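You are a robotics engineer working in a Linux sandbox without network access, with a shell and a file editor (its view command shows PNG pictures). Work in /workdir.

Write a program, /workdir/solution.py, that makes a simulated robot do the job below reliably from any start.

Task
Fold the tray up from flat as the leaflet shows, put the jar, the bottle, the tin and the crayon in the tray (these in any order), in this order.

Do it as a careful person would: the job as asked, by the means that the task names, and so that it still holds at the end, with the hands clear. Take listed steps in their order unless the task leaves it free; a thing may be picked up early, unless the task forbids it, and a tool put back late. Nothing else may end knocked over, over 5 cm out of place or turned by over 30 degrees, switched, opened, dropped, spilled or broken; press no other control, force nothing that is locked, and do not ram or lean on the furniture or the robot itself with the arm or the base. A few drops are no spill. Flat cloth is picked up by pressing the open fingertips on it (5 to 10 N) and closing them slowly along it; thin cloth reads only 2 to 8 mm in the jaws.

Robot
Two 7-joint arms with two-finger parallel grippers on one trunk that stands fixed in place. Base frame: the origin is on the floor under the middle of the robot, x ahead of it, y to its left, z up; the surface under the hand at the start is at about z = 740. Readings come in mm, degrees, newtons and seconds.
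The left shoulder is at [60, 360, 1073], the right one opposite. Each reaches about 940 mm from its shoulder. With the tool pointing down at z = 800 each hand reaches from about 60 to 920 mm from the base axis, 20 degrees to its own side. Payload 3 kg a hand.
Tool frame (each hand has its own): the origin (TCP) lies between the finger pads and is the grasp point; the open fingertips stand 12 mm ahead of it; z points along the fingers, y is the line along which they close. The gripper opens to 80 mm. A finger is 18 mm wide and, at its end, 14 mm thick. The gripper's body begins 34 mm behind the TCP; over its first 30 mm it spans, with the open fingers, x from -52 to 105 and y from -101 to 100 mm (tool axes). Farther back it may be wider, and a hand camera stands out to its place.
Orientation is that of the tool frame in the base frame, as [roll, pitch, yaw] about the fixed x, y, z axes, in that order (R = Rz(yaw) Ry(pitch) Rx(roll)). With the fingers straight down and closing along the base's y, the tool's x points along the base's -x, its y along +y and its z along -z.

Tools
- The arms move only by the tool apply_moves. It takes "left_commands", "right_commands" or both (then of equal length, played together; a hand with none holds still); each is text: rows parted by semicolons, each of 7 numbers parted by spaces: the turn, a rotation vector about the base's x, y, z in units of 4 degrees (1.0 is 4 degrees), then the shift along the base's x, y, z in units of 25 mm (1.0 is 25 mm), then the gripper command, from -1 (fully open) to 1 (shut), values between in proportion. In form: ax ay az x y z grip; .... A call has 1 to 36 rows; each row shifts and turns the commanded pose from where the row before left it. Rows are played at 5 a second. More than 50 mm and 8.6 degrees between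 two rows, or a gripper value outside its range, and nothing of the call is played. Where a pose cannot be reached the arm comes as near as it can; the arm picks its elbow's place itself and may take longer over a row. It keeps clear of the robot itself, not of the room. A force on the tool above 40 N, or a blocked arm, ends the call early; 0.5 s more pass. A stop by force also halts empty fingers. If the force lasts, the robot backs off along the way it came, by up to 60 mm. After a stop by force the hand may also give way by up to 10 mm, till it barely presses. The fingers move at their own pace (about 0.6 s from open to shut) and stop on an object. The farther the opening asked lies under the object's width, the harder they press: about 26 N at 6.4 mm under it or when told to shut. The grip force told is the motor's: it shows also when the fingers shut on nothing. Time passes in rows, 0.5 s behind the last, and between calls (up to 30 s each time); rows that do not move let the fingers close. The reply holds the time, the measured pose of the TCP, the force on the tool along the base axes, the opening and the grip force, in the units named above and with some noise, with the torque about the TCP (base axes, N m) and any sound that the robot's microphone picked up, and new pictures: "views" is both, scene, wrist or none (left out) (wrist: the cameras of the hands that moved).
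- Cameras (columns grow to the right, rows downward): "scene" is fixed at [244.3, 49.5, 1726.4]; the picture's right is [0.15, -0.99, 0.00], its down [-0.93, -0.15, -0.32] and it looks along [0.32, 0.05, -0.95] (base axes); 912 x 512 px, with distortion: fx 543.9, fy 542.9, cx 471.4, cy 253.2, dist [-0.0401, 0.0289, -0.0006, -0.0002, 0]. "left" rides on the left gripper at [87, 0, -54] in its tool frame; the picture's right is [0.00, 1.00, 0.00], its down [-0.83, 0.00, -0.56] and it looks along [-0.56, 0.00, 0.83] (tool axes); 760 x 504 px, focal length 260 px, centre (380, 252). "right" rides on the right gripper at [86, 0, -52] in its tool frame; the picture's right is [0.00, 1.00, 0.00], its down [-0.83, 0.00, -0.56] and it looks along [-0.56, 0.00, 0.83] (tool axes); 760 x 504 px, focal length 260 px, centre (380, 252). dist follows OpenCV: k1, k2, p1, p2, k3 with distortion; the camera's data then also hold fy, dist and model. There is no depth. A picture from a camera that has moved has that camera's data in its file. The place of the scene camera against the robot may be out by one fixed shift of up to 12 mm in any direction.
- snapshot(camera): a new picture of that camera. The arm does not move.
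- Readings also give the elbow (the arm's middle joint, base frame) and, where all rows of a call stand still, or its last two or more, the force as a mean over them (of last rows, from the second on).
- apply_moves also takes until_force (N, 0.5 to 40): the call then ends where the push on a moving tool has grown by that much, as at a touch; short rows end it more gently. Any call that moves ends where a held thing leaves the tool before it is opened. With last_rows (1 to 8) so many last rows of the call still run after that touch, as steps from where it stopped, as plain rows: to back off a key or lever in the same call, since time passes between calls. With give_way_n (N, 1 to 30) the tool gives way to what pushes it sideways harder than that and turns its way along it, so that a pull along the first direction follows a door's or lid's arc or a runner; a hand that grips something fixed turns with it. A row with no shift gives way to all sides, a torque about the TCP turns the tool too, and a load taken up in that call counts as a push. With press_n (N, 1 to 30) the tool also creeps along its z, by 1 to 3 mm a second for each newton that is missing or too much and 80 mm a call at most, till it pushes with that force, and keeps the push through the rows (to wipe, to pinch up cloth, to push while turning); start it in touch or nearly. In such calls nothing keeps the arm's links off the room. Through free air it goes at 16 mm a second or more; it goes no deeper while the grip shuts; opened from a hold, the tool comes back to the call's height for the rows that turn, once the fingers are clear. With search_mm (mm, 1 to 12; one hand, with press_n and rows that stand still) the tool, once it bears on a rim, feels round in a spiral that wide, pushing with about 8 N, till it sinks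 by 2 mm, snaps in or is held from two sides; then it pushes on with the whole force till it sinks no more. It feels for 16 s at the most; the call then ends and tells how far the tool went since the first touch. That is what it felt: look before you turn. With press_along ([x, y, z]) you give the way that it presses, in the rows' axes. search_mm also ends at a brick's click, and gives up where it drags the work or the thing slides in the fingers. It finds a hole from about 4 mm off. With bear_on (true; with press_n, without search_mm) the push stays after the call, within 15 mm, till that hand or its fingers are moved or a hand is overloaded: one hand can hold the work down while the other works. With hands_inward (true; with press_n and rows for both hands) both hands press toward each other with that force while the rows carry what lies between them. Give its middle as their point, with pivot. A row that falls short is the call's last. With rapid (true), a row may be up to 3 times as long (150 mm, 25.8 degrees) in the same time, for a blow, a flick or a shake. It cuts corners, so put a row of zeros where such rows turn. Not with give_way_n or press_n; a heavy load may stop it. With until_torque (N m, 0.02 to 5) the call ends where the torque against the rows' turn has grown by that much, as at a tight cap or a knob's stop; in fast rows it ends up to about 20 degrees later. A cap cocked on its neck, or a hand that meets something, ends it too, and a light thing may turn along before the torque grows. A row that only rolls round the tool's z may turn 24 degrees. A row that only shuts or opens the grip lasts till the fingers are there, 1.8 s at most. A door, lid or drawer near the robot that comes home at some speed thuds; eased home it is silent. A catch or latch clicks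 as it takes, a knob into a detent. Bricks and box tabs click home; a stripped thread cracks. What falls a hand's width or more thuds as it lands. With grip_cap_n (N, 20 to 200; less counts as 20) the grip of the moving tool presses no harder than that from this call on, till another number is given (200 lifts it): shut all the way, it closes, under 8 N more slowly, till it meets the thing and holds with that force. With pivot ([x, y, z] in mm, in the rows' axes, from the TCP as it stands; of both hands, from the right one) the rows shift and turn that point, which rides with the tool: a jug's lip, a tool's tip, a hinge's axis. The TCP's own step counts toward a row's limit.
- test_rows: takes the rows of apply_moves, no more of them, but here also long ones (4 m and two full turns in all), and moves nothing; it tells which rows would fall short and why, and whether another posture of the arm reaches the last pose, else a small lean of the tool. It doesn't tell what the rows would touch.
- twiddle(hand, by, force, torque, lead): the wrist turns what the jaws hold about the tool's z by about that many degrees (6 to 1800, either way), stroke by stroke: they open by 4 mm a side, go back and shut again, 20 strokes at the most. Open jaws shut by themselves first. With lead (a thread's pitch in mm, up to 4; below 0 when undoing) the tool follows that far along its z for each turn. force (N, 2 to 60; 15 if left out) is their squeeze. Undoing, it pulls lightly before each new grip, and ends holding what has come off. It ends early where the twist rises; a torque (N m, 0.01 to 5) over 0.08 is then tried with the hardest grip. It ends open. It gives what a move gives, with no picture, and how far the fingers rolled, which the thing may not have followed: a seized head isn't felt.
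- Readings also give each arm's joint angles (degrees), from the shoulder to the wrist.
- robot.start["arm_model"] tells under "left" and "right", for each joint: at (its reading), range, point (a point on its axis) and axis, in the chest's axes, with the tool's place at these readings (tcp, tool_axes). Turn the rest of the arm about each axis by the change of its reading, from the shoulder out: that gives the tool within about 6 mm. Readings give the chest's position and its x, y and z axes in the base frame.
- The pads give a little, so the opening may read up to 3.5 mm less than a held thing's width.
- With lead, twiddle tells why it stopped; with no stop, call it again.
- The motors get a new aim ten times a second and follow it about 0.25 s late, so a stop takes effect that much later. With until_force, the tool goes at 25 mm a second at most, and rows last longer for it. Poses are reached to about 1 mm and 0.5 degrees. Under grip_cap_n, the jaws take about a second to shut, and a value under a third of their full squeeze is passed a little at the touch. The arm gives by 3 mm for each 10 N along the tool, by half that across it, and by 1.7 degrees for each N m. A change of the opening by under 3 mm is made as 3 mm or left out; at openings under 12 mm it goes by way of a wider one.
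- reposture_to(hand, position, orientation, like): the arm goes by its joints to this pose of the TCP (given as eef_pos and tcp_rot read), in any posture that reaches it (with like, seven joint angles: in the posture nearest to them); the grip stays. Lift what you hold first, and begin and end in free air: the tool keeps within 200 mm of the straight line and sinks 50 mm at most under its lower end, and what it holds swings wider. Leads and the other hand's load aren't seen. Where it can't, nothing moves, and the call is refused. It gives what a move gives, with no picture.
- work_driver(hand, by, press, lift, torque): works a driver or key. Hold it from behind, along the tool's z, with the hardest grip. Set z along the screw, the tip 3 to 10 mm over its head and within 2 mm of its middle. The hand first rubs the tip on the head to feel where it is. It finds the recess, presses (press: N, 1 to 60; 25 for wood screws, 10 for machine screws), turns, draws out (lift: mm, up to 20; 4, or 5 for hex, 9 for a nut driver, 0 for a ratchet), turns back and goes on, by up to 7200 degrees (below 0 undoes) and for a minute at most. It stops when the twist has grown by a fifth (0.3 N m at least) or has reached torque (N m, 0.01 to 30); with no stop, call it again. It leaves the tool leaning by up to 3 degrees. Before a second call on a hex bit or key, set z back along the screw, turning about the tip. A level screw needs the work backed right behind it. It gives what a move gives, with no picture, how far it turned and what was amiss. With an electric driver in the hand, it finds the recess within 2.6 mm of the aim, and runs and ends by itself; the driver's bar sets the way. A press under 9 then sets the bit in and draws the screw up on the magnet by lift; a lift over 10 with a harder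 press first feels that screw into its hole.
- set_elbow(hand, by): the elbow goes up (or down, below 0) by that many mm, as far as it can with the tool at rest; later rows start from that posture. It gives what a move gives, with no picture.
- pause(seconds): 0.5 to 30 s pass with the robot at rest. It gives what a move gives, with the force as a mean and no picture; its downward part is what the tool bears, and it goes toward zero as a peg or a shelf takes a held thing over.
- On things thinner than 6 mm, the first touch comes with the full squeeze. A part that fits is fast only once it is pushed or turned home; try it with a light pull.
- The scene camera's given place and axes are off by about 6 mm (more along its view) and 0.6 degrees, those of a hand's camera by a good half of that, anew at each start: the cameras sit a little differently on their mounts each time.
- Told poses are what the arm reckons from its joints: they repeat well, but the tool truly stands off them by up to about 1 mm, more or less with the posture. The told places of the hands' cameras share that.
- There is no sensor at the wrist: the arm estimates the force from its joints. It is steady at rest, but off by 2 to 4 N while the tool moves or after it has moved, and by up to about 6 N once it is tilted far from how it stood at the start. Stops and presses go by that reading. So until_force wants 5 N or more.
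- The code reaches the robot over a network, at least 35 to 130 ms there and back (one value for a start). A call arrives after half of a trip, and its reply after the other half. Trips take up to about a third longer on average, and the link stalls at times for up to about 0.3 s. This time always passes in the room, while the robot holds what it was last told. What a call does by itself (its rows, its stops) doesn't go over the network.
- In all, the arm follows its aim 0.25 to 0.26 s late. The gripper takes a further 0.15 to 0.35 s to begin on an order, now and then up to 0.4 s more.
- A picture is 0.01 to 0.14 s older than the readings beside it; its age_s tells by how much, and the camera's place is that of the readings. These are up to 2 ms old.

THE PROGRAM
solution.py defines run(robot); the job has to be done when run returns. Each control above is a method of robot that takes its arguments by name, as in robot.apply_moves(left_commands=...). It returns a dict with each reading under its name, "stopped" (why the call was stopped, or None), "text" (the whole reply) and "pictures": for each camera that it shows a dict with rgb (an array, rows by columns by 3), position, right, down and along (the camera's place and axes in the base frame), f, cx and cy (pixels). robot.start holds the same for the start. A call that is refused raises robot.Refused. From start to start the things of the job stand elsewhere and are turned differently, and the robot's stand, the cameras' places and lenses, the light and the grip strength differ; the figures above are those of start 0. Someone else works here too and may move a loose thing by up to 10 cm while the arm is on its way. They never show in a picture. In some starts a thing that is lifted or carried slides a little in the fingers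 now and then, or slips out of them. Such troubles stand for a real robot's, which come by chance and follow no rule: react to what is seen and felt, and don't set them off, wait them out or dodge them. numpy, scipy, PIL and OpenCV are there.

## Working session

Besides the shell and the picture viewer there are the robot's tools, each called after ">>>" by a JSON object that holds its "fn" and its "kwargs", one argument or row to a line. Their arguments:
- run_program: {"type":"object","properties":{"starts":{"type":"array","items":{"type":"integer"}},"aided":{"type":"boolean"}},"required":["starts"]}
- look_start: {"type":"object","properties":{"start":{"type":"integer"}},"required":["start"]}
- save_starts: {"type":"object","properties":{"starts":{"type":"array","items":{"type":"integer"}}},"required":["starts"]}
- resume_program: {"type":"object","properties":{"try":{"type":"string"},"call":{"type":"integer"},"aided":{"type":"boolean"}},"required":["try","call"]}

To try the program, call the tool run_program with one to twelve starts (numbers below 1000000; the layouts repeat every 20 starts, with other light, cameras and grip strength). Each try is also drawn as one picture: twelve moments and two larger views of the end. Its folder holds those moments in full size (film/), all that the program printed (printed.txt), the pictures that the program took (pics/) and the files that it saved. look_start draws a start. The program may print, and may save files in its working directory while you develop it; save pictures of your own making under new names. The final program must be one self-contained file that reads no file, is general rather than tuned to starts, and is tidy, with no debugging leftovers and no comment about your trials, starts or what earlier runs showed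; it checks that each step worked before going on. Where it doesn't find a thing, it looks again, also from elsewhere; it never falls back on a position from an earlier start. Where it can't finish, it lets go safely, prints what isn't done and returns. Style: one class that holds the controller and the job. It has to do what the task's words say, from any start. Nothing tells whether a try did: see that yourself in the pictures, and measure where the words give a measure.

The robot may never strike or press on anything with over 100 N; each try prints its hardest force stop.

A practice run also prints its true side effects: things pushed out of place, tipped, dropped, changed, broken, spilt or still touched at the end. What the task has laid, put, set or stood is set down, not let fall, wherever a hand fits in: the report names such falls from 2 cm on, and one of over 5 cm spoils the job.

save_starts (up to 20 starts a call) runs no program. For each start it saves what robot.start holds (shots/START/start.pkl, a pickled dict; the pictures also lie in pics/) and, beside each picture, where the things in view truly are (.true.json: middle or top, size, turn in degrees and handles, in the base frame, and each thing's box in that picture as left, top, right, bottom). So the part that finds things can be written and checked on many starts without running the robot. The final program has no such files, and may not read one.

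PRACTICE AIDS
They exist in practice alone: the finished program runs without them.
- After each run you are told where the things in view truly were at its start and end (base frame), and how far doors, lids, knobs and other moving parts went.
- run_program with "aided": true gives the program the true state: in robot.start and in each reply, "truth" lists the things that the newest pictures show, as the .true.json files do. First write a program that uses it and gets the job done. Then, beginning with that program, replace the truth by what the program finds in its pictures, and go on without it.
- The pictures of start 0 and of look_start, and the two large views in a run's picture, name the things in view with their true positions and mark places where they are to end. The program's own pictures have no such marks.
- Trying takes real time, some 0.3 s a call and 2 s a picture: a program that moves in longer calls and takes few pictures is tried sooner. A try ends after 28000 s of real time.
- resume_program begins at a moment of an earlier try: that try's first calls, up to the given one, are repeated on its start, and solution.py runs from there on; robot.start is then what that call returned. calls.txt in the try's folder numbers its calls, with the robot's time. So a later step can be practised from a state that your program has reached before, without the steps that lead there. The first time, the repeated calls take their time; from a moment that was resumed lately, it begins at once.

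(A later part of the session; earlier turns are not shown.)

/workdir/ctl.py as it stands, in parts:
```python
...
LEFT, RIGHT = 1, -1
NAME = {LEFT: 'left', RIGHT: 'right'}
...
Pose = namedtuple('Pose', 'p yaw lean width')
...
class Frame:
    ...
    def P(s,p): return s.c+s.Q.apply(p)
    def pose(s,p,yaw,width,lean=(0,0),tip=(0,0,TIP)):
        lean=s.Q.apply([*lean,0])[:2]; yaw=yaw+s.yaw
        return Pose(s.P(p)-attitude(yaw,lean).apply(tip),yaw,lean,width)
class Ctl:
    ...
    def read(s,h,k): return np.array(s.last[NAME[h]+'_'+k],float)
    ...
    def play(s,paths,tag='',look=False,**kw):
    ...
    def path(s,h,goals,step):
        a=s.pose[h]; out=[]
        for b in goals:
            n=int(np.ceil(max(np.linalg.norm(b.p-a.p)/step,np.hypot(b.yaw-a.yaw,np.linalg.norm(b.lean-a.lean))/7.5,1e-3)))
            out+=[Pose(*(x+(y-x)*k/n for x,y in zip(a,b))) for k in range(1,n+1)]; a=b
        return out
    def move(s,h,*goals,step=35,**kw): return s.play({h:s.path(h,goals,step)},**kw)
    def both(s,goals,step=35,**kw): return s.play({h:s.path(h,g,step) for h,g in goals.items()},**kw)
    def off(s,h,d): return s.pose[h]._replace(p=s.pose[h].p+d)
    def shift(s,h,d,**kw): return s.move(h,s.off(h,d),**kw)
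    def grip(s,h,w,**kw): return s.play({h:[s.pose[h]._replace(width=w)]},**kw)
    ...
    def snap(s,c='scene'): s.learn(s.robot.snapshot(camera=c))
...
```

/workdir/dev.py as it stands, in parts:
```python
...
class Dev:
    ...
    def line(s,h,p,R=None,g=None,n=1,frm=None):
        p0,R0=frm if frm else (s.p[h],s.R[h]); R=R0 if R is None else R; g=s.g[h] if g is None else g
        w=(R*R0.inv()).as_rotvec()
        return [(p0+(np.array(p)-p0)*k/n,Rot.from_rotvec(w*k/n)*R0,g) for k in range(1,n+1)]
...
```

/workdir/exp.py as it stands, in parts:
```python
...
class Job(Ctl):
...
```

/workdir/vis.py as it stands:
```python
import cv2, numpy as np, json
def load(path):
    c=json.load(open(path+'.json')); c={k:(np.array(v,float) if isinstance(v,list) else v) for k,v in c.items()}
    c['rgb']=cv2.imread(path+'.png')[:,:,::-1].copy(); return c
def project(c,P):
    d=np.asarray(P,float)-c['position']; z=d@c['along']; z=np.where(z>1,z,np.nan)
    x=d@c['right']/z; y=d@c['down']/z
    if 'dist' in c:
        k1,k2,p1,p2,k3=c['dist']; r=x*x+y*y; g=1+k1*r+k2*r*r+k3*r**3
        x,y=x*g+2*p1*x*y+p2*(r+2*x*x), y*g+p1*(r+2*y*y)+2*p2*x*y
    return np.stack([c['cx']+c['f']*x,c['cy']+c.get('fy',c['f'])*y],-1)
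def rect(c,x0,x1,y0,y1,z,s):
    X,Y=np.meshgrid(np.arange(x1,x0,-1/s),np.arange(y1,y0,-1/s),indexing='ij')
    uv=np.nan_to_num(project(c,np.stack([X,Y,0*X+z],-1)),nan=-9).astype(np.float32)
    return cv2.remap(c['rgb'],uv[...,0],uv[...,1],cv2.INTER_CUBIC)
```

>>> {"fn": "resume_program", "kwargs": {
  "try": "035_start0",
  "call": 139,
  "aided": true
}}

```text
start 0: the program ran to its end; ended at 336 s after 10 calls; force stops 2, the hardest at 48 N; side effects: touch up right side is still touched; touch up right inner is still touched; touch up right roll is still touched; picture: runs/036_start0/film.png
truly, at the start (base frame, mm): tray middle [610.0, 150.0, 759.0], turned -90.0 degrees; jar middle [660.0, 481.0, 784.0], turned -46.0 degrees; tray inside top [614.0, 150.0, 761.0], turned -90.0 degrees; bottle middle [771.0, -107.0, 784.0], turned 103.0 degrees; tin middle [570.0, 428.0, 770.0], turned -179.0 degrees; crayon middle [523.0, -148.0, 767.0], turned 35.0 degrees; tray left inner wall middle [610.0, 352.0, 759.0], turned to 0.0 degrees (shut 90.0, open 0.0); tray left wall top middle [610.0, 320.0, 759.0], turned to 0.0 degrees (shut 90.0, open 0.0); tray left front ear middle [516.0, 285.0, 759.0], turned to 0.0 degrees (shut 90.0, open 0.0); tray left outer wall middle [610.0, 287.0, 759.0], turned to 0.0 degrees (shut 90.0, open 0.0); tray right inner wall middle [610.0, -52.0, 759.0], turned to 0.0 degrees (shut 90.0, open 0.0); tray left back ear middle [704.0, 285.0, 759.0], turned to 0.0 degrees (shut 90.0, open 0.0); tray right wall top middle [610.0, -20.0, 759.0], turned to 0.0 degrees (shut 90.0, open 0.0); tray right outer wall middle [610.0, 12.0, 759.0], turned to 0.0 degrees (shut 90.0, open 0.0); tray right front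 ear middle [516.0, 15.0, 759.0], turned to 0.0 degrees (shut 90.0, open 0.0); tray front wall middle [514.0, 150.0, 759.0], turned to 0.0 degrees (shut 90.0, open 0.0)
truly, at the end (base frame, mm): tray middle [502.0, 152.0, 760.0], turned 91.0 degrees; jar middle [660.0, 482.0, 784.0], turned -46.0 degrees; tray inside top [498.0, 152.0, 762.0], turned 91.0 degrees; bottle middle [771.0, -106.0, 784.0], turned 103.0 degrees; tin middle [360.0, 450.0, 752.0], turned -179.0 degrees; crayon middle [360.0, -150.0, 749.0], turned 35.0 degrees; tray right outer wall middle [500.0, 260.0, 789.0], turned to 90.2 degrees (shut 90.0, open 0.0); tray right inner wall middle [500.0, 254.0, 791.0], turned to 105.1 degrees (shut 90.0, open 0.0); tray right wall top middle [500.0, 257.0, 818.0], turned to 75.1 degrees (shut 90.0, open 0.0); tray right front ear middle [539.0, 257.0, 790.0], turned to 89.8 degrees (shut 90.0, open 0.0); tray right back ear middle [460.0, 256.0, 790.0], turned to 89.8 degrees (shut 90.0, open 0.0); tray left back ear middle [463.0, 43.0, 792.0], turned to 84.0 degrees (shut 90.0, open 0.0); tray left front ear middle [543.0, 46.0, 791.0], turned to 87.6 degrees (shut 90.0, open 0.0); tray left outer wall middle [504.0, 14.0, 761.0], turned to 0.0 degrees (shut 90.0, open 0.0); tray back wall middle [432.0, 151.0, 789.0], turned to 84.0 degrees (shut 90.0, open 0.0); tray front wall middle [571.0, 153.0, 789.0], turned to 84.7 degrees (shut 90.0, open 0.0)
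truly, parts that move: tray left inner wall turns from 90 (shut) to 0 (open) degrees: 0 at the start, 0 to 0 on the way, -0 at the end; tray left wall top turns from 90 (shut) to 0 (open) degrees: 0 at the start, 0 to 0 on the way, -0 at the end; tray left front ear turns from 90 (shut) to 0 (open) degrees: 0 at the start, -9.6 to 149.7 on the way, 87.6 at the end; tray left outer wall turns from 90 (shut) to 0 (open) degrees: 0 at the start, 0 to 0.4 on the way, 0 at the end; tray right inner wall turns from 90 (shut) to 0 (open) degrees: 0 at the start, 0 to 118.3 on the way, 105.1 at the end; tray left back ear turns from 90 (shut) to 0 (open) degrees: 0 at the start, -8.4 to 144.5 on the way, 84 at the end; tray right wall top turns from 90 (shut) to 0 (open) degrees: 0 at the start, 0 to 75.1 on the way, 75.1 at the end; tray right outer wall turns from 90 (shut) to 0 (open) degrees: 0 at the start, 0 to 90.4 on the way, 90.2 at the end
  T F=85 B=83 LF=88 LB=84 RF=90 RB=90 Ro=90 Rt=64 Ri=116 | 501 151 760 y91 t0
     tab r u=101.38 z=3.62
w10.0 l 500 256 789.9 e 0.0 0.1 -0.1 F -0 -2 -1 o9.8 j3=26
  T F=85 B=83 LF=88 LB=84 RF=90 RB=90 Ro=90 Rt=61 Ri=118 | 501 152 759 y91 t0
     tab r u=100.42 z=3.96
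w9.0 l 500 256 789.9 e 0.0 0.0 -0.1 F -0 -2 -1 o9.4 j3=26
  T F=85 B=83 LF=88 LB=84 RF=90 RB=90 Ro=90 Rt=61 Ri=118 | 501 151 759 y91 t0
     tab r u=101.02 z=3.92
w10.0 l 500 256 789.9 e 0.0 0.0 -0.1 F -0 -2 -1 o9.4 j3=26
  T F=85 B=83 LF=88 LB=84 RF=90 RB=90 Ro=90 Rt=61 Ri=118 | 501 151 759 y91 t0
     tab r u=101.02 z=3.92
w9.5 l 500 256 789.9 e 0.0 0.0 -0.1 F -0 -2 -1 o9.4 j3=26
  T F=85 B=83 LF=88 LB=84 RF=90 RB=90 Ro=90 Rt=61 Ri=118 | 501 151 759 y91 t0
     tab r u=101.02 z=3.92
down l 500 257 788.0 e 0.3 0.4 1.5 F -2 0 4 o9.6 j3=25
  T F=85 B=83 LF=88 LB=84 RF=90 RB=90 Ro=90 Rt=61 Ri=118 | 501 152 759 y91 t0
     tab r u=100.95 z=3.97
down l 500 256 787.6 e 0.6 0.3 4.6 F -5 0 12 o9.8 j3=25
  T F=85 B=83 LF=88 LB=84 RF=90 RB=90 Ro=90 Rt=64 Ri=115 | 501 152 759 y91 t0
     tab r u=100.67 z=3.64
down l 500 256 787.0 e 0.7 0.2 7.5 F -8 0 20 o10.1 j3=24
  T F=85 B=84 LF=88 LB=84 RF=90 RB=90 Ro=90 Rt=69 Ri=110 | 501 152 760 y91 t0
     tab r u=100.44 z=3.11
shut l 501 257 786.8 e 1.0 0.5 7.3 F -5 0 18 o9.1 j3=24
  T F=85 B=84 LF=88 LB=84 RF=90 RB=90 Ro=90 Rt=72 Ri=109 | 501 152 760 y91 t0
     tab r u=101.46 z=2.80
down l 501 257 786.7 e 1.1 0.5 10.7 F -8 1 29 o9.1 j3=24
  T F=85 B=84 LF=88 LB=84 RF=90 RB=90 Ro=90 Rt=72 Ri=108 | 501 152 760 y91 t0
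     tab r u=101.55 z=2.75
down l 501 257 786.2 e 1.2 0.5 12.2 F -9 2 34 o9.4 j3=24
  T F=85 B=84 LF=88 LB=84 RF=90 RB=90 Ro=90 Rt=75 Ri=105 | 502 152 760 y91 t0
     tab r u=101.44 z=2.40
```

```bash
cd /workdir && cat > solution.py <<'E'
import sys; sys.path.insert(0,'/workdir')
from exp import *
def run(robot):
    j=Job(robot); h=LEFT; j.pose[h]=j.pose[h]._replace(width=0)
    j.grip(h,9,look=True,tag='w9')
    j.shift(h,[2,-0.6,-13],step=1.5,look=True,tag='down')
    for k in range(2):
        j.play({h:[j.pose[h]]*10},look=True,tag='dwell')
    if not j.clicks:
        j.grip(h,0,look=True,tag='shut',grip_cap_n=20)
    j.move(h,j.off(h,[0,0,-1.2])._replace(width=16),look=True,tag='open')
    j.shift(h,[0,0,-1.5],step=2,look=True,tag='down')
    for k in range(2):
        j.play({h:[j.pose[h]]*10},look=True,tag='dwell')
    j.shift(h,[0,0,20],step=4,look=True,tag='up')
E
```

```text
(no output)
```

>>> {"fn": "resume_program", "kwargs": {
  "try": "035_start0",
  "call": 139,
  "aided": true
}}

```text
start 0: the program ran to its end; ended at 344 s after 9 calls; force stops 0; side effects: none; picture: runs/037_start0/film.png
truly, at the start (base frame, mm): tray middle [610.0, 150.0, 759.0], turned -90.0 degrees; jar middle [660.0, 481.0, 784.0], turned -46.0 degrees; tray inside top [614.0, 150.0, 761.0], turned -90.0 degrees; bottle middle [771.0, -107.0, 784.0], turned 103.0 degrees; tin middle [570.0, 428.0, 770.0], turned -179.0 degrees; crayon middle [523.0, -148.0, 767.0], turned 35.0 degrees; tray left inner wall middle [610.0, 352.0, 759.0], turned to 0.0 degrees (shut 90.0, open 0.0); tray left wall top middle [610.0, 320.0, 759.0], turned to 0.0 degrees (shut 90.0, open 0.0); tray left front ear middle [516.0, 285.0, 759.0], turned to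 0.0 degrees (shut 90.0, open 0.0); tray left outer wall middle [610.0, 287.0, 759.0], turned to 0.0 degrees (shut 90.0, open 0.0); tray right inner wall middle [610.0, -52.0, 759.0], turned to 0.0 degrees (shut 90.0, open 0.0); tray left back ear middle [704.0, 285.0, 759.0], turned to 0.0 degrees (shut 90.0, open 0.0); tray right wall top middle [610.0, -20.0, 759.0], turned to 0.0 degrees (shut 90.0, open 0.0); tray right outer wall middle [610.0, 12.0, 759.0], turned to 0.0 degrees (shut 90.0, open 0.0); tray right front ear middle [516.0, 15.0, 759.0], turned to 0.0 degrees (shut 90.0, open 0.0); tray front wall middle [514.0, 150.0, 759.0], turned to 0.0 degrees (shut 90.0, open 0.0)
truly, at the end (base frame, mm): tray middle [503.0, 152.0, 759.0], turned 91.0 degrees; jar middle [661.0, 482.0, 784.0], turned -46.0 degrees; tray inside top [499.0, 152.0, 761.0], turned 91.0 degrees; bottle middle [771.0, -106.0, 784.0], turned 103.0 degrees; tin middle [360.0, 450.0, 752.0], turned -179.0 degrees; crayon middle [360.0, -150.0, 749.0], turned 35.0 degrees; tray right inner wall middle [502.0, 253.0, 789.0], turned to 89.4 degrees (shut 90.0, open 0.0); tray right outer wall middle [501.0, 260.0, 789.0], turned to 89.5 degrees (shut 90.0, open 0.0); tray right wall top middle [502.0, 257.0, 818.0], turned to 89.9 degrees (shut 90.0, open 0.0); tray right back ear middle [464.0, 256.0, 788.0], turned to 89.6 degrees (shut 90.0, open 0.0); tray left back ear middle [466.0, 43.0, 788.0], turned to 84.0 degrees (shut 90.0, open 0.0); tray left front ear middle [542.0, 46.0, 788.0], turned to 87.6 degrees (shut 90.0, open 0.0); tray left outer wall middle [504.0, 14.0, 759.0], turned to -0.0 degrees (shut 90.0, open 0.0); tray back wall middle [435.0, 151.0, 789.0],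 turned to 87.8 degrees (shut 90.0, open 0.0); tray front wall middle [570.0, 153.0, 789.0], turned to 87.8 degrees (shut 90.0, open 0.0); tray left wall top middle [505.0, -18.0, 759.0], turned to 0.0 degrees (shut 90.0, open 0.0)
truly, parts that move: tray left inner wall turns from 90 (shut) to 0 (open) degrees: 0 at the start, 0 to 0 on the way, 0 at the end; tray left wall top turns from 90 (shut) to 0 (open) degrees: 0 at the start, 0 to 0 on the way, 0 at the end; tray left front ear turns from 90 (shut) to 0 (open) degrees: 0 at the start, 0 to 87.8 on the way, 87.6 at the end; tray left outer wall turns from 90 (shut) to 0 (open) degrees: 0 at the start, 0 to 0.4 on the way, -0 at the end; tray right inner wall turns from 90 (shut) to 0 (open) degrees: 0 at the start, 0 to 118.1 on the way, 89.4 at the end; tray left back ear turns from 90 (shut) to 0 (open) degrees: 0 at the start, 0 to 84.2 on the way, 84 at the end; tray right wall top turns from 90 (shut) to 0 (open) degrees: 0 at the start, 0 to 91.1 on the way, 89.9 at the end; tray right outer wall turns from 90 (shut) to 0 (open) degrees: 0 at the start, 0 to 90.4 on the way, 89.5 at the end
  T F=85 B=83 LF=88 LB=84 RB=90 Ro=90 Rt=64 Ri=116 | 501 151 760 y91 t0
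     tab r u=101.38 z=3.62
w9 l 500 256 789.9 e 0.1 0.1 -0.1 F -0 -2 -1 o9.1 j3=26
  T F=85 B=83 LF=88 LB=84 RB=90 Ro=90 Rt=62 Ri=118 | 501 151 759 y91 t0
     tab r u=101.42 z=3.90
down l 502 256 786.3 e 0.4 0.3 9.3 F -6 1 21 o10.8 j3=24
  T F=85 B=84 LF=88 LB=84 RB=90 Ro=90 Rt=76 Ri=103 | 503 150 763 y91 t2
     tab r u=100.38 z=2.26
dwell l 502 256 785.9 e 0.8 0.7 8.9 F -5 2 20 o10.1 j3=24
    KEY heard click, click
  T F=86 B=86 LF=88 LB=84 RB=90 Ro=90 Rt=80 Ri=100 | 503 150 763 y91 t2
     tab r u=101.41 z=1.83
dwell l 503 256 785.5 e 1.4 0.4 8.5 F -4 1 20 o10.1 j3=24
  T F=87 B=87 LF=88 LB=84 RB=90 Ro=90 Rt=80 Ri=100 | 503 150 763 y91 t2
     tab r u=101.51 z=1.80
open l 503 254 784.7 e 1.4 -1.1 8.9 F -5 -2 22 o16.1 j3=24
  T F=88 B=88 LF=88 LB=84 RB=90 Ro=90 Rt=90 Ri=90 | 503 150 761 y91 t1
     tab r u=101.51 z=0.63
down l 503 255 784.6 e 1.5 -1.0 10.3 F -6 -2 26 o16.1 j3=24
  T F=88 B=88 LF=88 LB=84 RB=90 Ro=90 Rt=91 Ri=89 | 504 150 761 y91 t1
     tab r u=101.40 z=0.54
dwell l 504 255 784.6 e 1.8 -0.9 10.3 F -5 -2 25 o16.1 j3=24
  T F=88 B=88 LF=88 LB=84 RB=90 Ro=90 Rt=91 Ri=89 | 504 150 761 y91 t1
     tab r u=101.40 z=0.54
dwell l 504 255 784.5 e 2.1 -0.8 10.2 F -5 -2 25 o16.1 j3=24
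  T F=88 B=88 LF=88 LB=84 RB=90 Ro=90 Rt=91 Ri=89 | 504 150 761 y91 t1
     tab r u=101.51 z=0.52
up l 501 256 794.3 e -0.7 0.6 0.0 F -1 1 -2 o16.1 j3=26
  T F=88 B=88 LF=88 LB=84 RB=90 Ro=90 Rt=90 Ri=89 | 503 152 759 y91 t0
     tab r u=100.27 z=0.68
```

```bash
cd /workdir
python3 - <<'E'
import json,cv2,numpy as np
from vis import *
for s in (0,3,9,14):
    for cam in ('left',):
        c=json.load(open(f'shots/{s}/pics/000_{cam}.json')); print({k:v for k,v in c.items() if k not in('position','right','down','along')})
rows=[]
for name in ('jar','tin','bottle','crayon'):
    ims=[]
    for s in range(20):
        best=None
        for cam in ('left','right','scene'):
            T=json.load(open(f'shots/{s}/pics/000_{cam}.true.json')); T=T if isinstance(T,list) else T.get('things',T)
            for t in T:
                if t['name']==name and 'box' in t:
                    l,tp,r,b=t['box']; a=cv2.imread(f'shots/{s}/pics/000_{cam}.png')
                    if l>3 and tp>3 and r<a.shape[1]-3 and b<a.shape[0]-3 and (best is None or (r-l)*(b-tp)>best[0]):
                        m=int(max(r-l,b-tp)*0.75); cx,cy=int((l+r)/2),int((tp+b)/2)
                        a=cv2.copyMakeBorder(a,m,m,m,m,cv2.BORDER_CONSTANT)
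                        best=((r-l)*(b-tp),cv2.resize(a[cy:cy+2*m,cx:cx+2*m],(130,130),interpolation=cv2.INTER_CUBIC))
        ims.append(best[1] if best else np.zeros((130,130,3),np.uint8))
    rows+= [np.hstack(ims[:10]),np.hstack(ims[10:])]
cv2.imwrite('tmp/m.jpg',np.vstack(rows))
E
```

```text
{'f': 260.5, 'cx': 380.0, 'cy': 252.0, 'age_s': 0.104}
{'f': 260.5, 'cx': 380.0, 'cy': 252.0, 'age_s': 0.042}
{'f': 260.5, 'cx': 380.0, 'cy': 252.0, 'age_s': 0.031}
{'f': 260.5, 'cx': 380.0, 'cy': 252.0, 'age_s': 0.047}
```

View /workdir/tmp/m.jpg

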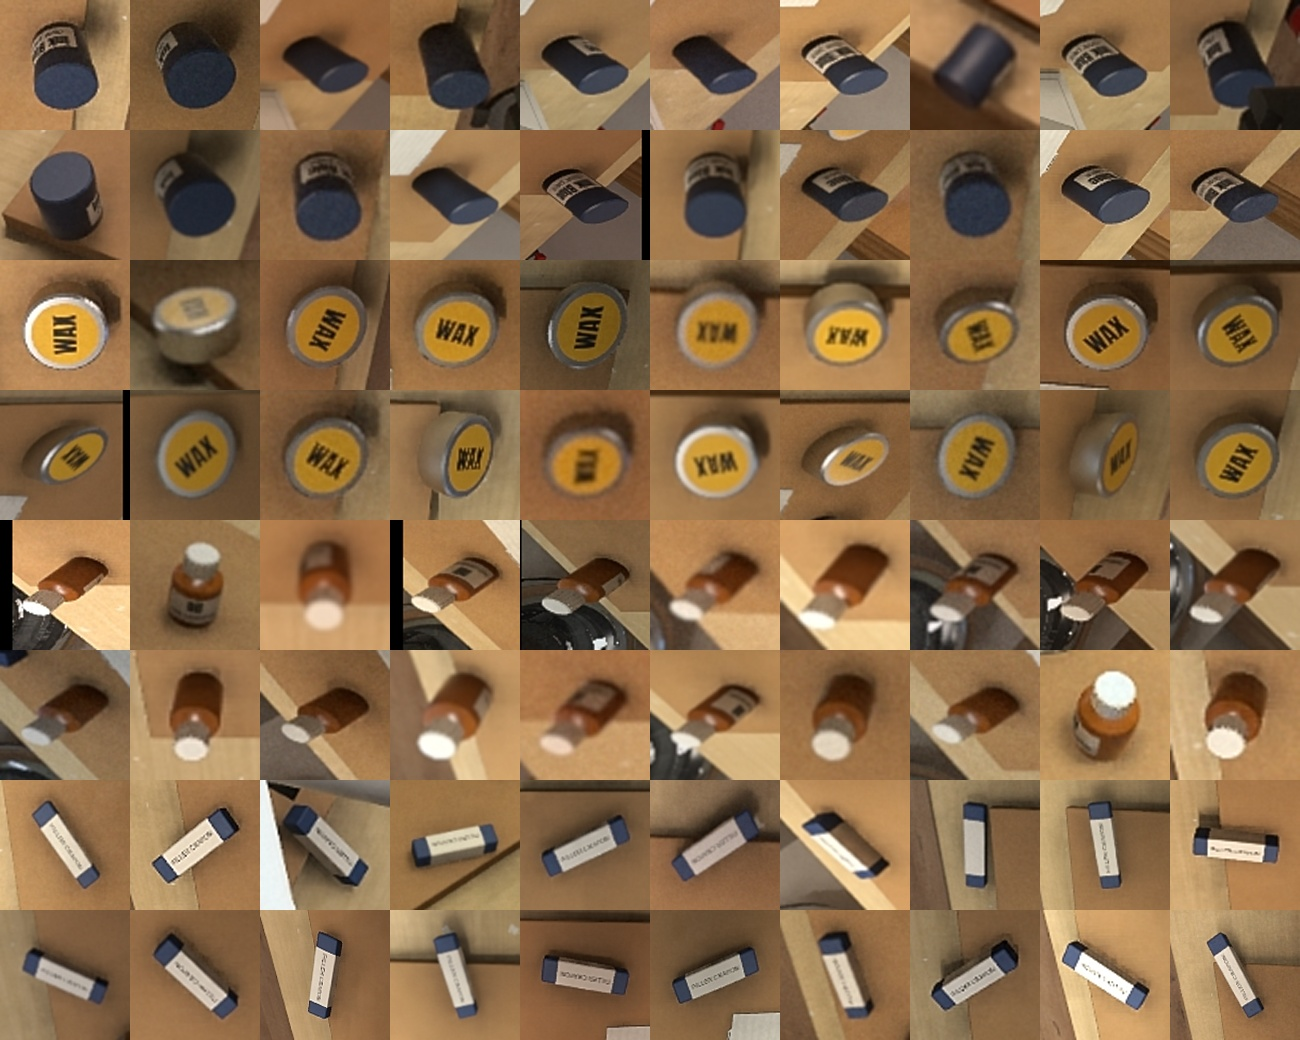

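```bash
cd /workdir && python3 - <<'E'
import json,cv2,numpy as np,pickle
from vis import *
np.set_printoptions(precision=0,suppress=True,linewidth=200)
names=set()
for s in range(20):
    T={}
    for cam in ('left','right','scene'):
        t=json.load(open(f'shots/{s}/pics/000_{cam}.true.json')); t=t if isinstance(t,list) else t.get('things',t)
        T.update({x['name']:x for x in t})
    names|=set(T)
    S=pickle.load(open(f'shots/{s}/start.pkl','rb'))
    c=np.array(T['tray']['centre']); a=np.radians(T['tray']['yaw']+90); R=np.array([[np.cos(a),np.sin(a),0],[-np.sin(a),np.cos(a),0],[0,0,1]])
    rel=lambda n: (R@(np.array(T[n]['centre'])-c)).round().astype(int).tolist() if n in T else None
    print(s,c,T['tray']['yaw']+90,*[rel(n) for n in ('jar','tin','bottle','crayon')],T['crayon']['yaw'] if 'crayon' in T else '',[rel(n) for n in T if 'board' in n or 'leaf' in n],np.array(S['left_eef_pos']),np.array(S['right_eef_pos']))
print([n for n in names if 'tray ' not in n or 'board' in n]); print(T['jar'],T['bottle'],T['tin'],T['crayon'])
E
```

```text
0 [610. 150. 759.] 0.0 [50, 331, 25] [-40, 278, 11] [161, -257, 25] [-87, -298, 8] 35.0 [] [517. 434. 999.] [ 576. -100. 1092.]
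1 [597. -42. 759.] -2.0 [93, 276, 25] [-139, 231, 11] [95, -299, 25] [-89, -340, 8] 121.0 [[25, 0, -10]] [650. 144. 993.] [ 529. -254. 1088.]
2 [595.  75. 759.] 0.0 [147, 233, 25] [-45, 331, 11] [156, -275, 25] [-60, -356, 6] 82.0 [] [ 563.  332. 1002.] [ 539. -190. 1088.]
3 [706. 117. 759.] 0.0 [119, 345, 25] [-84, 269, 11] [49, -277, 25] [-47, -327, 8] 159.0 [[25, 0, -10]] [ 579.  336. 1005.] [ 406.  -62. 1088.]
4 [658.  41. 759.] 0.0 [159, 242, 25] [-125, 318, 11] [128, -312, 25] [-107, -291, 8] 115.0 [[25, 0, -10]] [ 575.  260. 1024.] [ 552. -264. 1087.]
5 [695. 131. 759.] -2.0 [151, 258, 25] [-128, 239, 11] [124, -268, 25] [-143, -276, 8] -59.0 [] [ 552.  325. 1039.] [ 586. -114. 1015.]
6 [750.  57. 759.] -1.0 [129, 284, 25] [-132, 251, 11] [105, -282, 25] [-49, -329, 8] -171.0 [] [ 470.  218. 1039.] [ 573. -246. 1057.]
7 [694.  94. 759.] -2.0 [81, 402, 2] [-69, 324, 11] [112, -327, 25] [-111, -366, -10] 173.0 [[25, 0, -10]] [ 491.  270. 1029.] [ 575. -176. 1080.]
8 [693. -69. 759.] -3.0 [157, 231, 25] [-113, 221, 11] [154, -282, 25] [-114, -315, 8] -175.0 [] [ 534.  138. 1008.] [ 598. -334. 1051.]
9 [702. 162. 759.] 1.0 [87, 336, 25] [-115, 293, 11] [154, -332, 25] [-71, -338, 8] 82.0 [] [ 529.  336. 1012.] [ 506. -144. 1021.]
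10 [703. -35. 759.] 1.0 [142, 333, 25] [-102, 226, 11] [11, -276, 25] [-60, -327, 8] 64.0 [] [ 502.  183. 1042.] [ 611. -266. 1094.]
11 [597. -21. 759.] 1.0 [5, 349, 25] [-111, 290, 11] [142, -309, 25] [-97, -282, 8] -137.0 [] [ 536.  213. 1008.] [ 455. -261. 1048.]
12 [648.  97. 759.] -1.0 [30, 305, 25] [-110, 331, 11] [39, -291, 25] [-83, -343, 8] -23.0 [[25, 0, -10]] [ 506.  340. 1093.] [ 639. -133. 1045.]
13 [603. 132. 759.] -1.0 [70, 264, 25] [-115, 362, 5] [39, -343, 25] [-136, -232, 8] 13.0 [] [ 505.  440. 1028.] [483. -50. 991.]
14 [653. -52. 759.] -1.0 [163, 304, 25] [-26, 292, 11] [159, -253, 25] [-107, -252, 8] -99.0 [] [ 488.  173. 1082.] [ 565. -309. 1021.]
15 [700. 110. 759.] -1.0 [-12, 321, 25] [-112, 290, 11] [131, -265, 25] [-94, -249, 8] 112.0 [] [ 528.  408. 1026.] [ 643. -165. 1022.]
16 [656. -19. 759.] 0.0 [-11, 284, 25] [-103, 241, 11] [-4, -280, 25] [-74, -328, 8] -174.0 [] [ 529.  218. 1038.] [ 499. -186. 1043.]
17 [694.  19. 759.] 0.0 [35, 302, 25] [-132, 289, 11] [101, -291, 25] [-65, -341, 8] 123.0 [] [ 606.  245. 1077.] [ 546. -273. 1029.]
18 [642.  26. 759.] -1.0 [60, 281, 25] [-94, 361, 5] [50, -287, 25] [-79, -328, 8] -125.0 [] [ 614.  252. 1046.] [ 564. -166. 1093.]
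19 [696.  38. 759.] -2.0 [143, 319, 25] [-52, 318, 11] [120, -329, 25] [-130, -325, 8] -153.0 [] [ 618.  277. 1000.] [ 652. -194. 1070.]
['tin', 'touch-up tray board', 'tray', 'crayon', 'bottle', 'jar']
{'name': 'jar', 'centre': [850.0, 352.0, 784.0], 'size': [45.0, 45.0, 52.0], 'yaw': -8.0, 'tilt': 0, 'foot_top_z': [758.0, 809.0], 'box': [268, 354, 300, 393]} {'name': 'bottle', 'centre': [804.0, -295.0, 784.0], 'size': [33.0, 33.0, 52.0], 'yaw': 49.0, 'tilt': 0, 'foot_top_z': [758.0, 810.0], 'box': [454, 199, 460, 214]} {'name': 'tin', 'centre': [655.0, 358.0, 770.0], 'size': [50.0, 50.0, 24.0], 'yaw': 157.0, 'tilt': 0, 'foot_top_z': [758.0, 781.0], 'box': [370, 395, 402, 427]} {'name': 'crayon', 'centre': [555.0, -282.0, 767.0], 'size': [70.0, 18.0, 18.0], 'yaw': -153.0, 'tilt': 0, 'foot_top_z': [758.0, 776.0], 'box': [536, 223, 567, 235]}
```

```bash
cd /workdir && python3 - <<'E'
import json,cv2,numpy as np
from vis import *
ims=[]
for s in (0,2,5,7,11,13):
    c=load(f'shots/{s}/pics/000_scene')
    t=json.load(open(f'shots/{s}/pics/000_scene.true.json')); t=t if isinstance(t,list) else t.get('things',t)
    T={x['name']:x for x in t}
    if 'tray' not in T: ims.append(np.zeros((480,540,3),np.uint8)); continue
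    x,y,_=T['tray']['centre']
    a=rect(c,x-420,x+380,y-450,y+450,740,0.6)[:480,:540,::-1].copy()
    for u in range(-400,401,100): cv2.putText(a,str(u),(int((450-u)*0.6)-12,110),0,0.35,(0,0,255),1); cv2.line(a,(int((450-u)*0.6),92),(int((450-u)*0.6),100),(0,0,255))
    cv2.putText(a,str(s),(5,20),0,0.7,(0,0,255),2); ims.append(a)
cv2.imwrite('tmp/m.jpg',np.vstack([np.hstack(ims[:3]),np.hstack(ims[3:])]))
E
```

```text
(no output)
```

View /workdir/tmp/m.jpg

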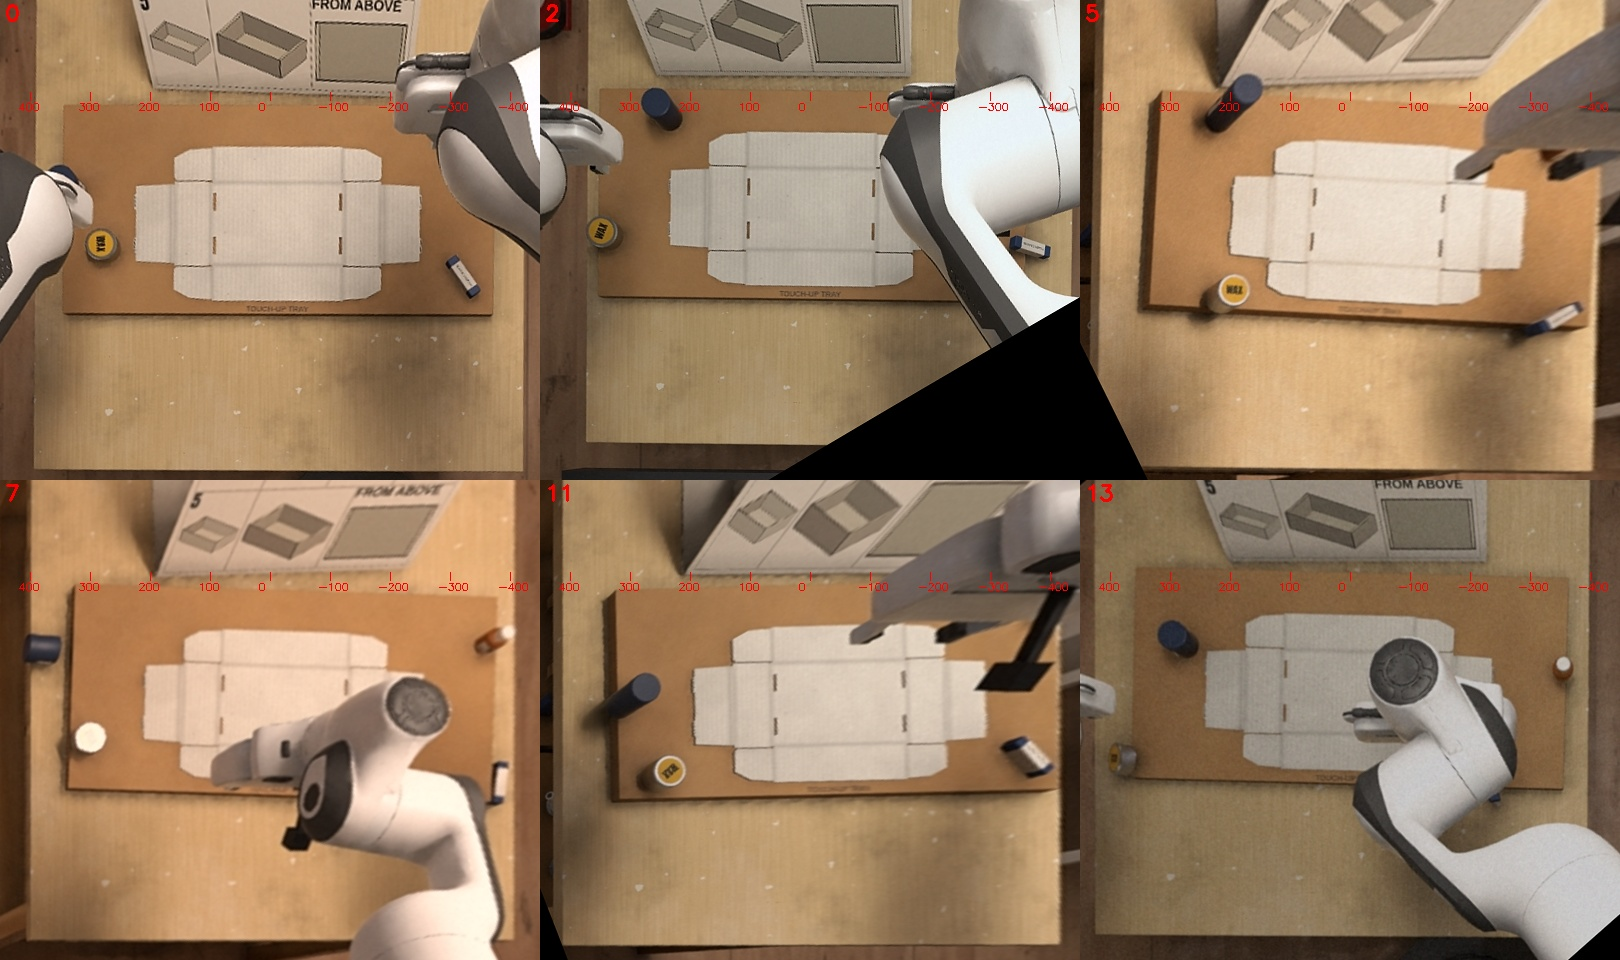

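```bash
cd /workdir && cat > solution.py <<'E'
import sys,pickle; sys.path.insert(0,'/workdir')
from exp import *
def run(robot):
    j=Job(robot); j.show=lambda *a:None; out=[]
    import builtins; P=lambda p,yaw=0,lean=(0,0):Pose(np.array(p,float),yaw,np.array(lean,float),80)
    def shot(h,tag):
        L=robot.snapshot(camera=NAME[h]); out.append((tag,h,L['pictures'][NAME[h]],j.read(h,'eef_pos'),j.read(h,'tcp_rot')))
        j.T.update({t['name']:t for t in L.get('truth',[])})
    j.both({h:[P([470,220*h,1030])] for h in NAME})
    for h in NAME: shot(h,'first')
    j.snap(); tr=j.tray
    rest=lambda h: tr.pose([-150,350*h,240],0,80)
    j.both({h:[rest(h)] for h in NAME})
    for h in NAME:
        shot(h,'rest')
        for n in (('jar','tin') if h==LEFT else ('bottle','crayon')):
            c=np.array(j.T[n]['centre'],float); lean=(-10,0) if c[0]>740 else (0,0)
            j.move(h,P(c+[-60,-70*h,150],0,lean)); shot(h,n)
            j.move(h,P(c+[-60,70*h,150],0,lean)); shot(h,n)
            j.move(h,P(c+[-15,0,85],0,lean)); shot(h,n)
            j.shift(h,[-50,0,80])
        for p,yaw,lean in (([-50,60*h,200],0,(0,0)),([-30,110*h,170],-90*h,(0,0)),([-50,0,170],-180*h,(-30,0))):
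            j.move(h,tr.pose(p,yaw,80,lean)); shot(h,'calib')
        j.move(h,rest(h))
    pickle.dump((out,j.T),open('views.pkl','wb'))
E
```

```text
(no output)
```

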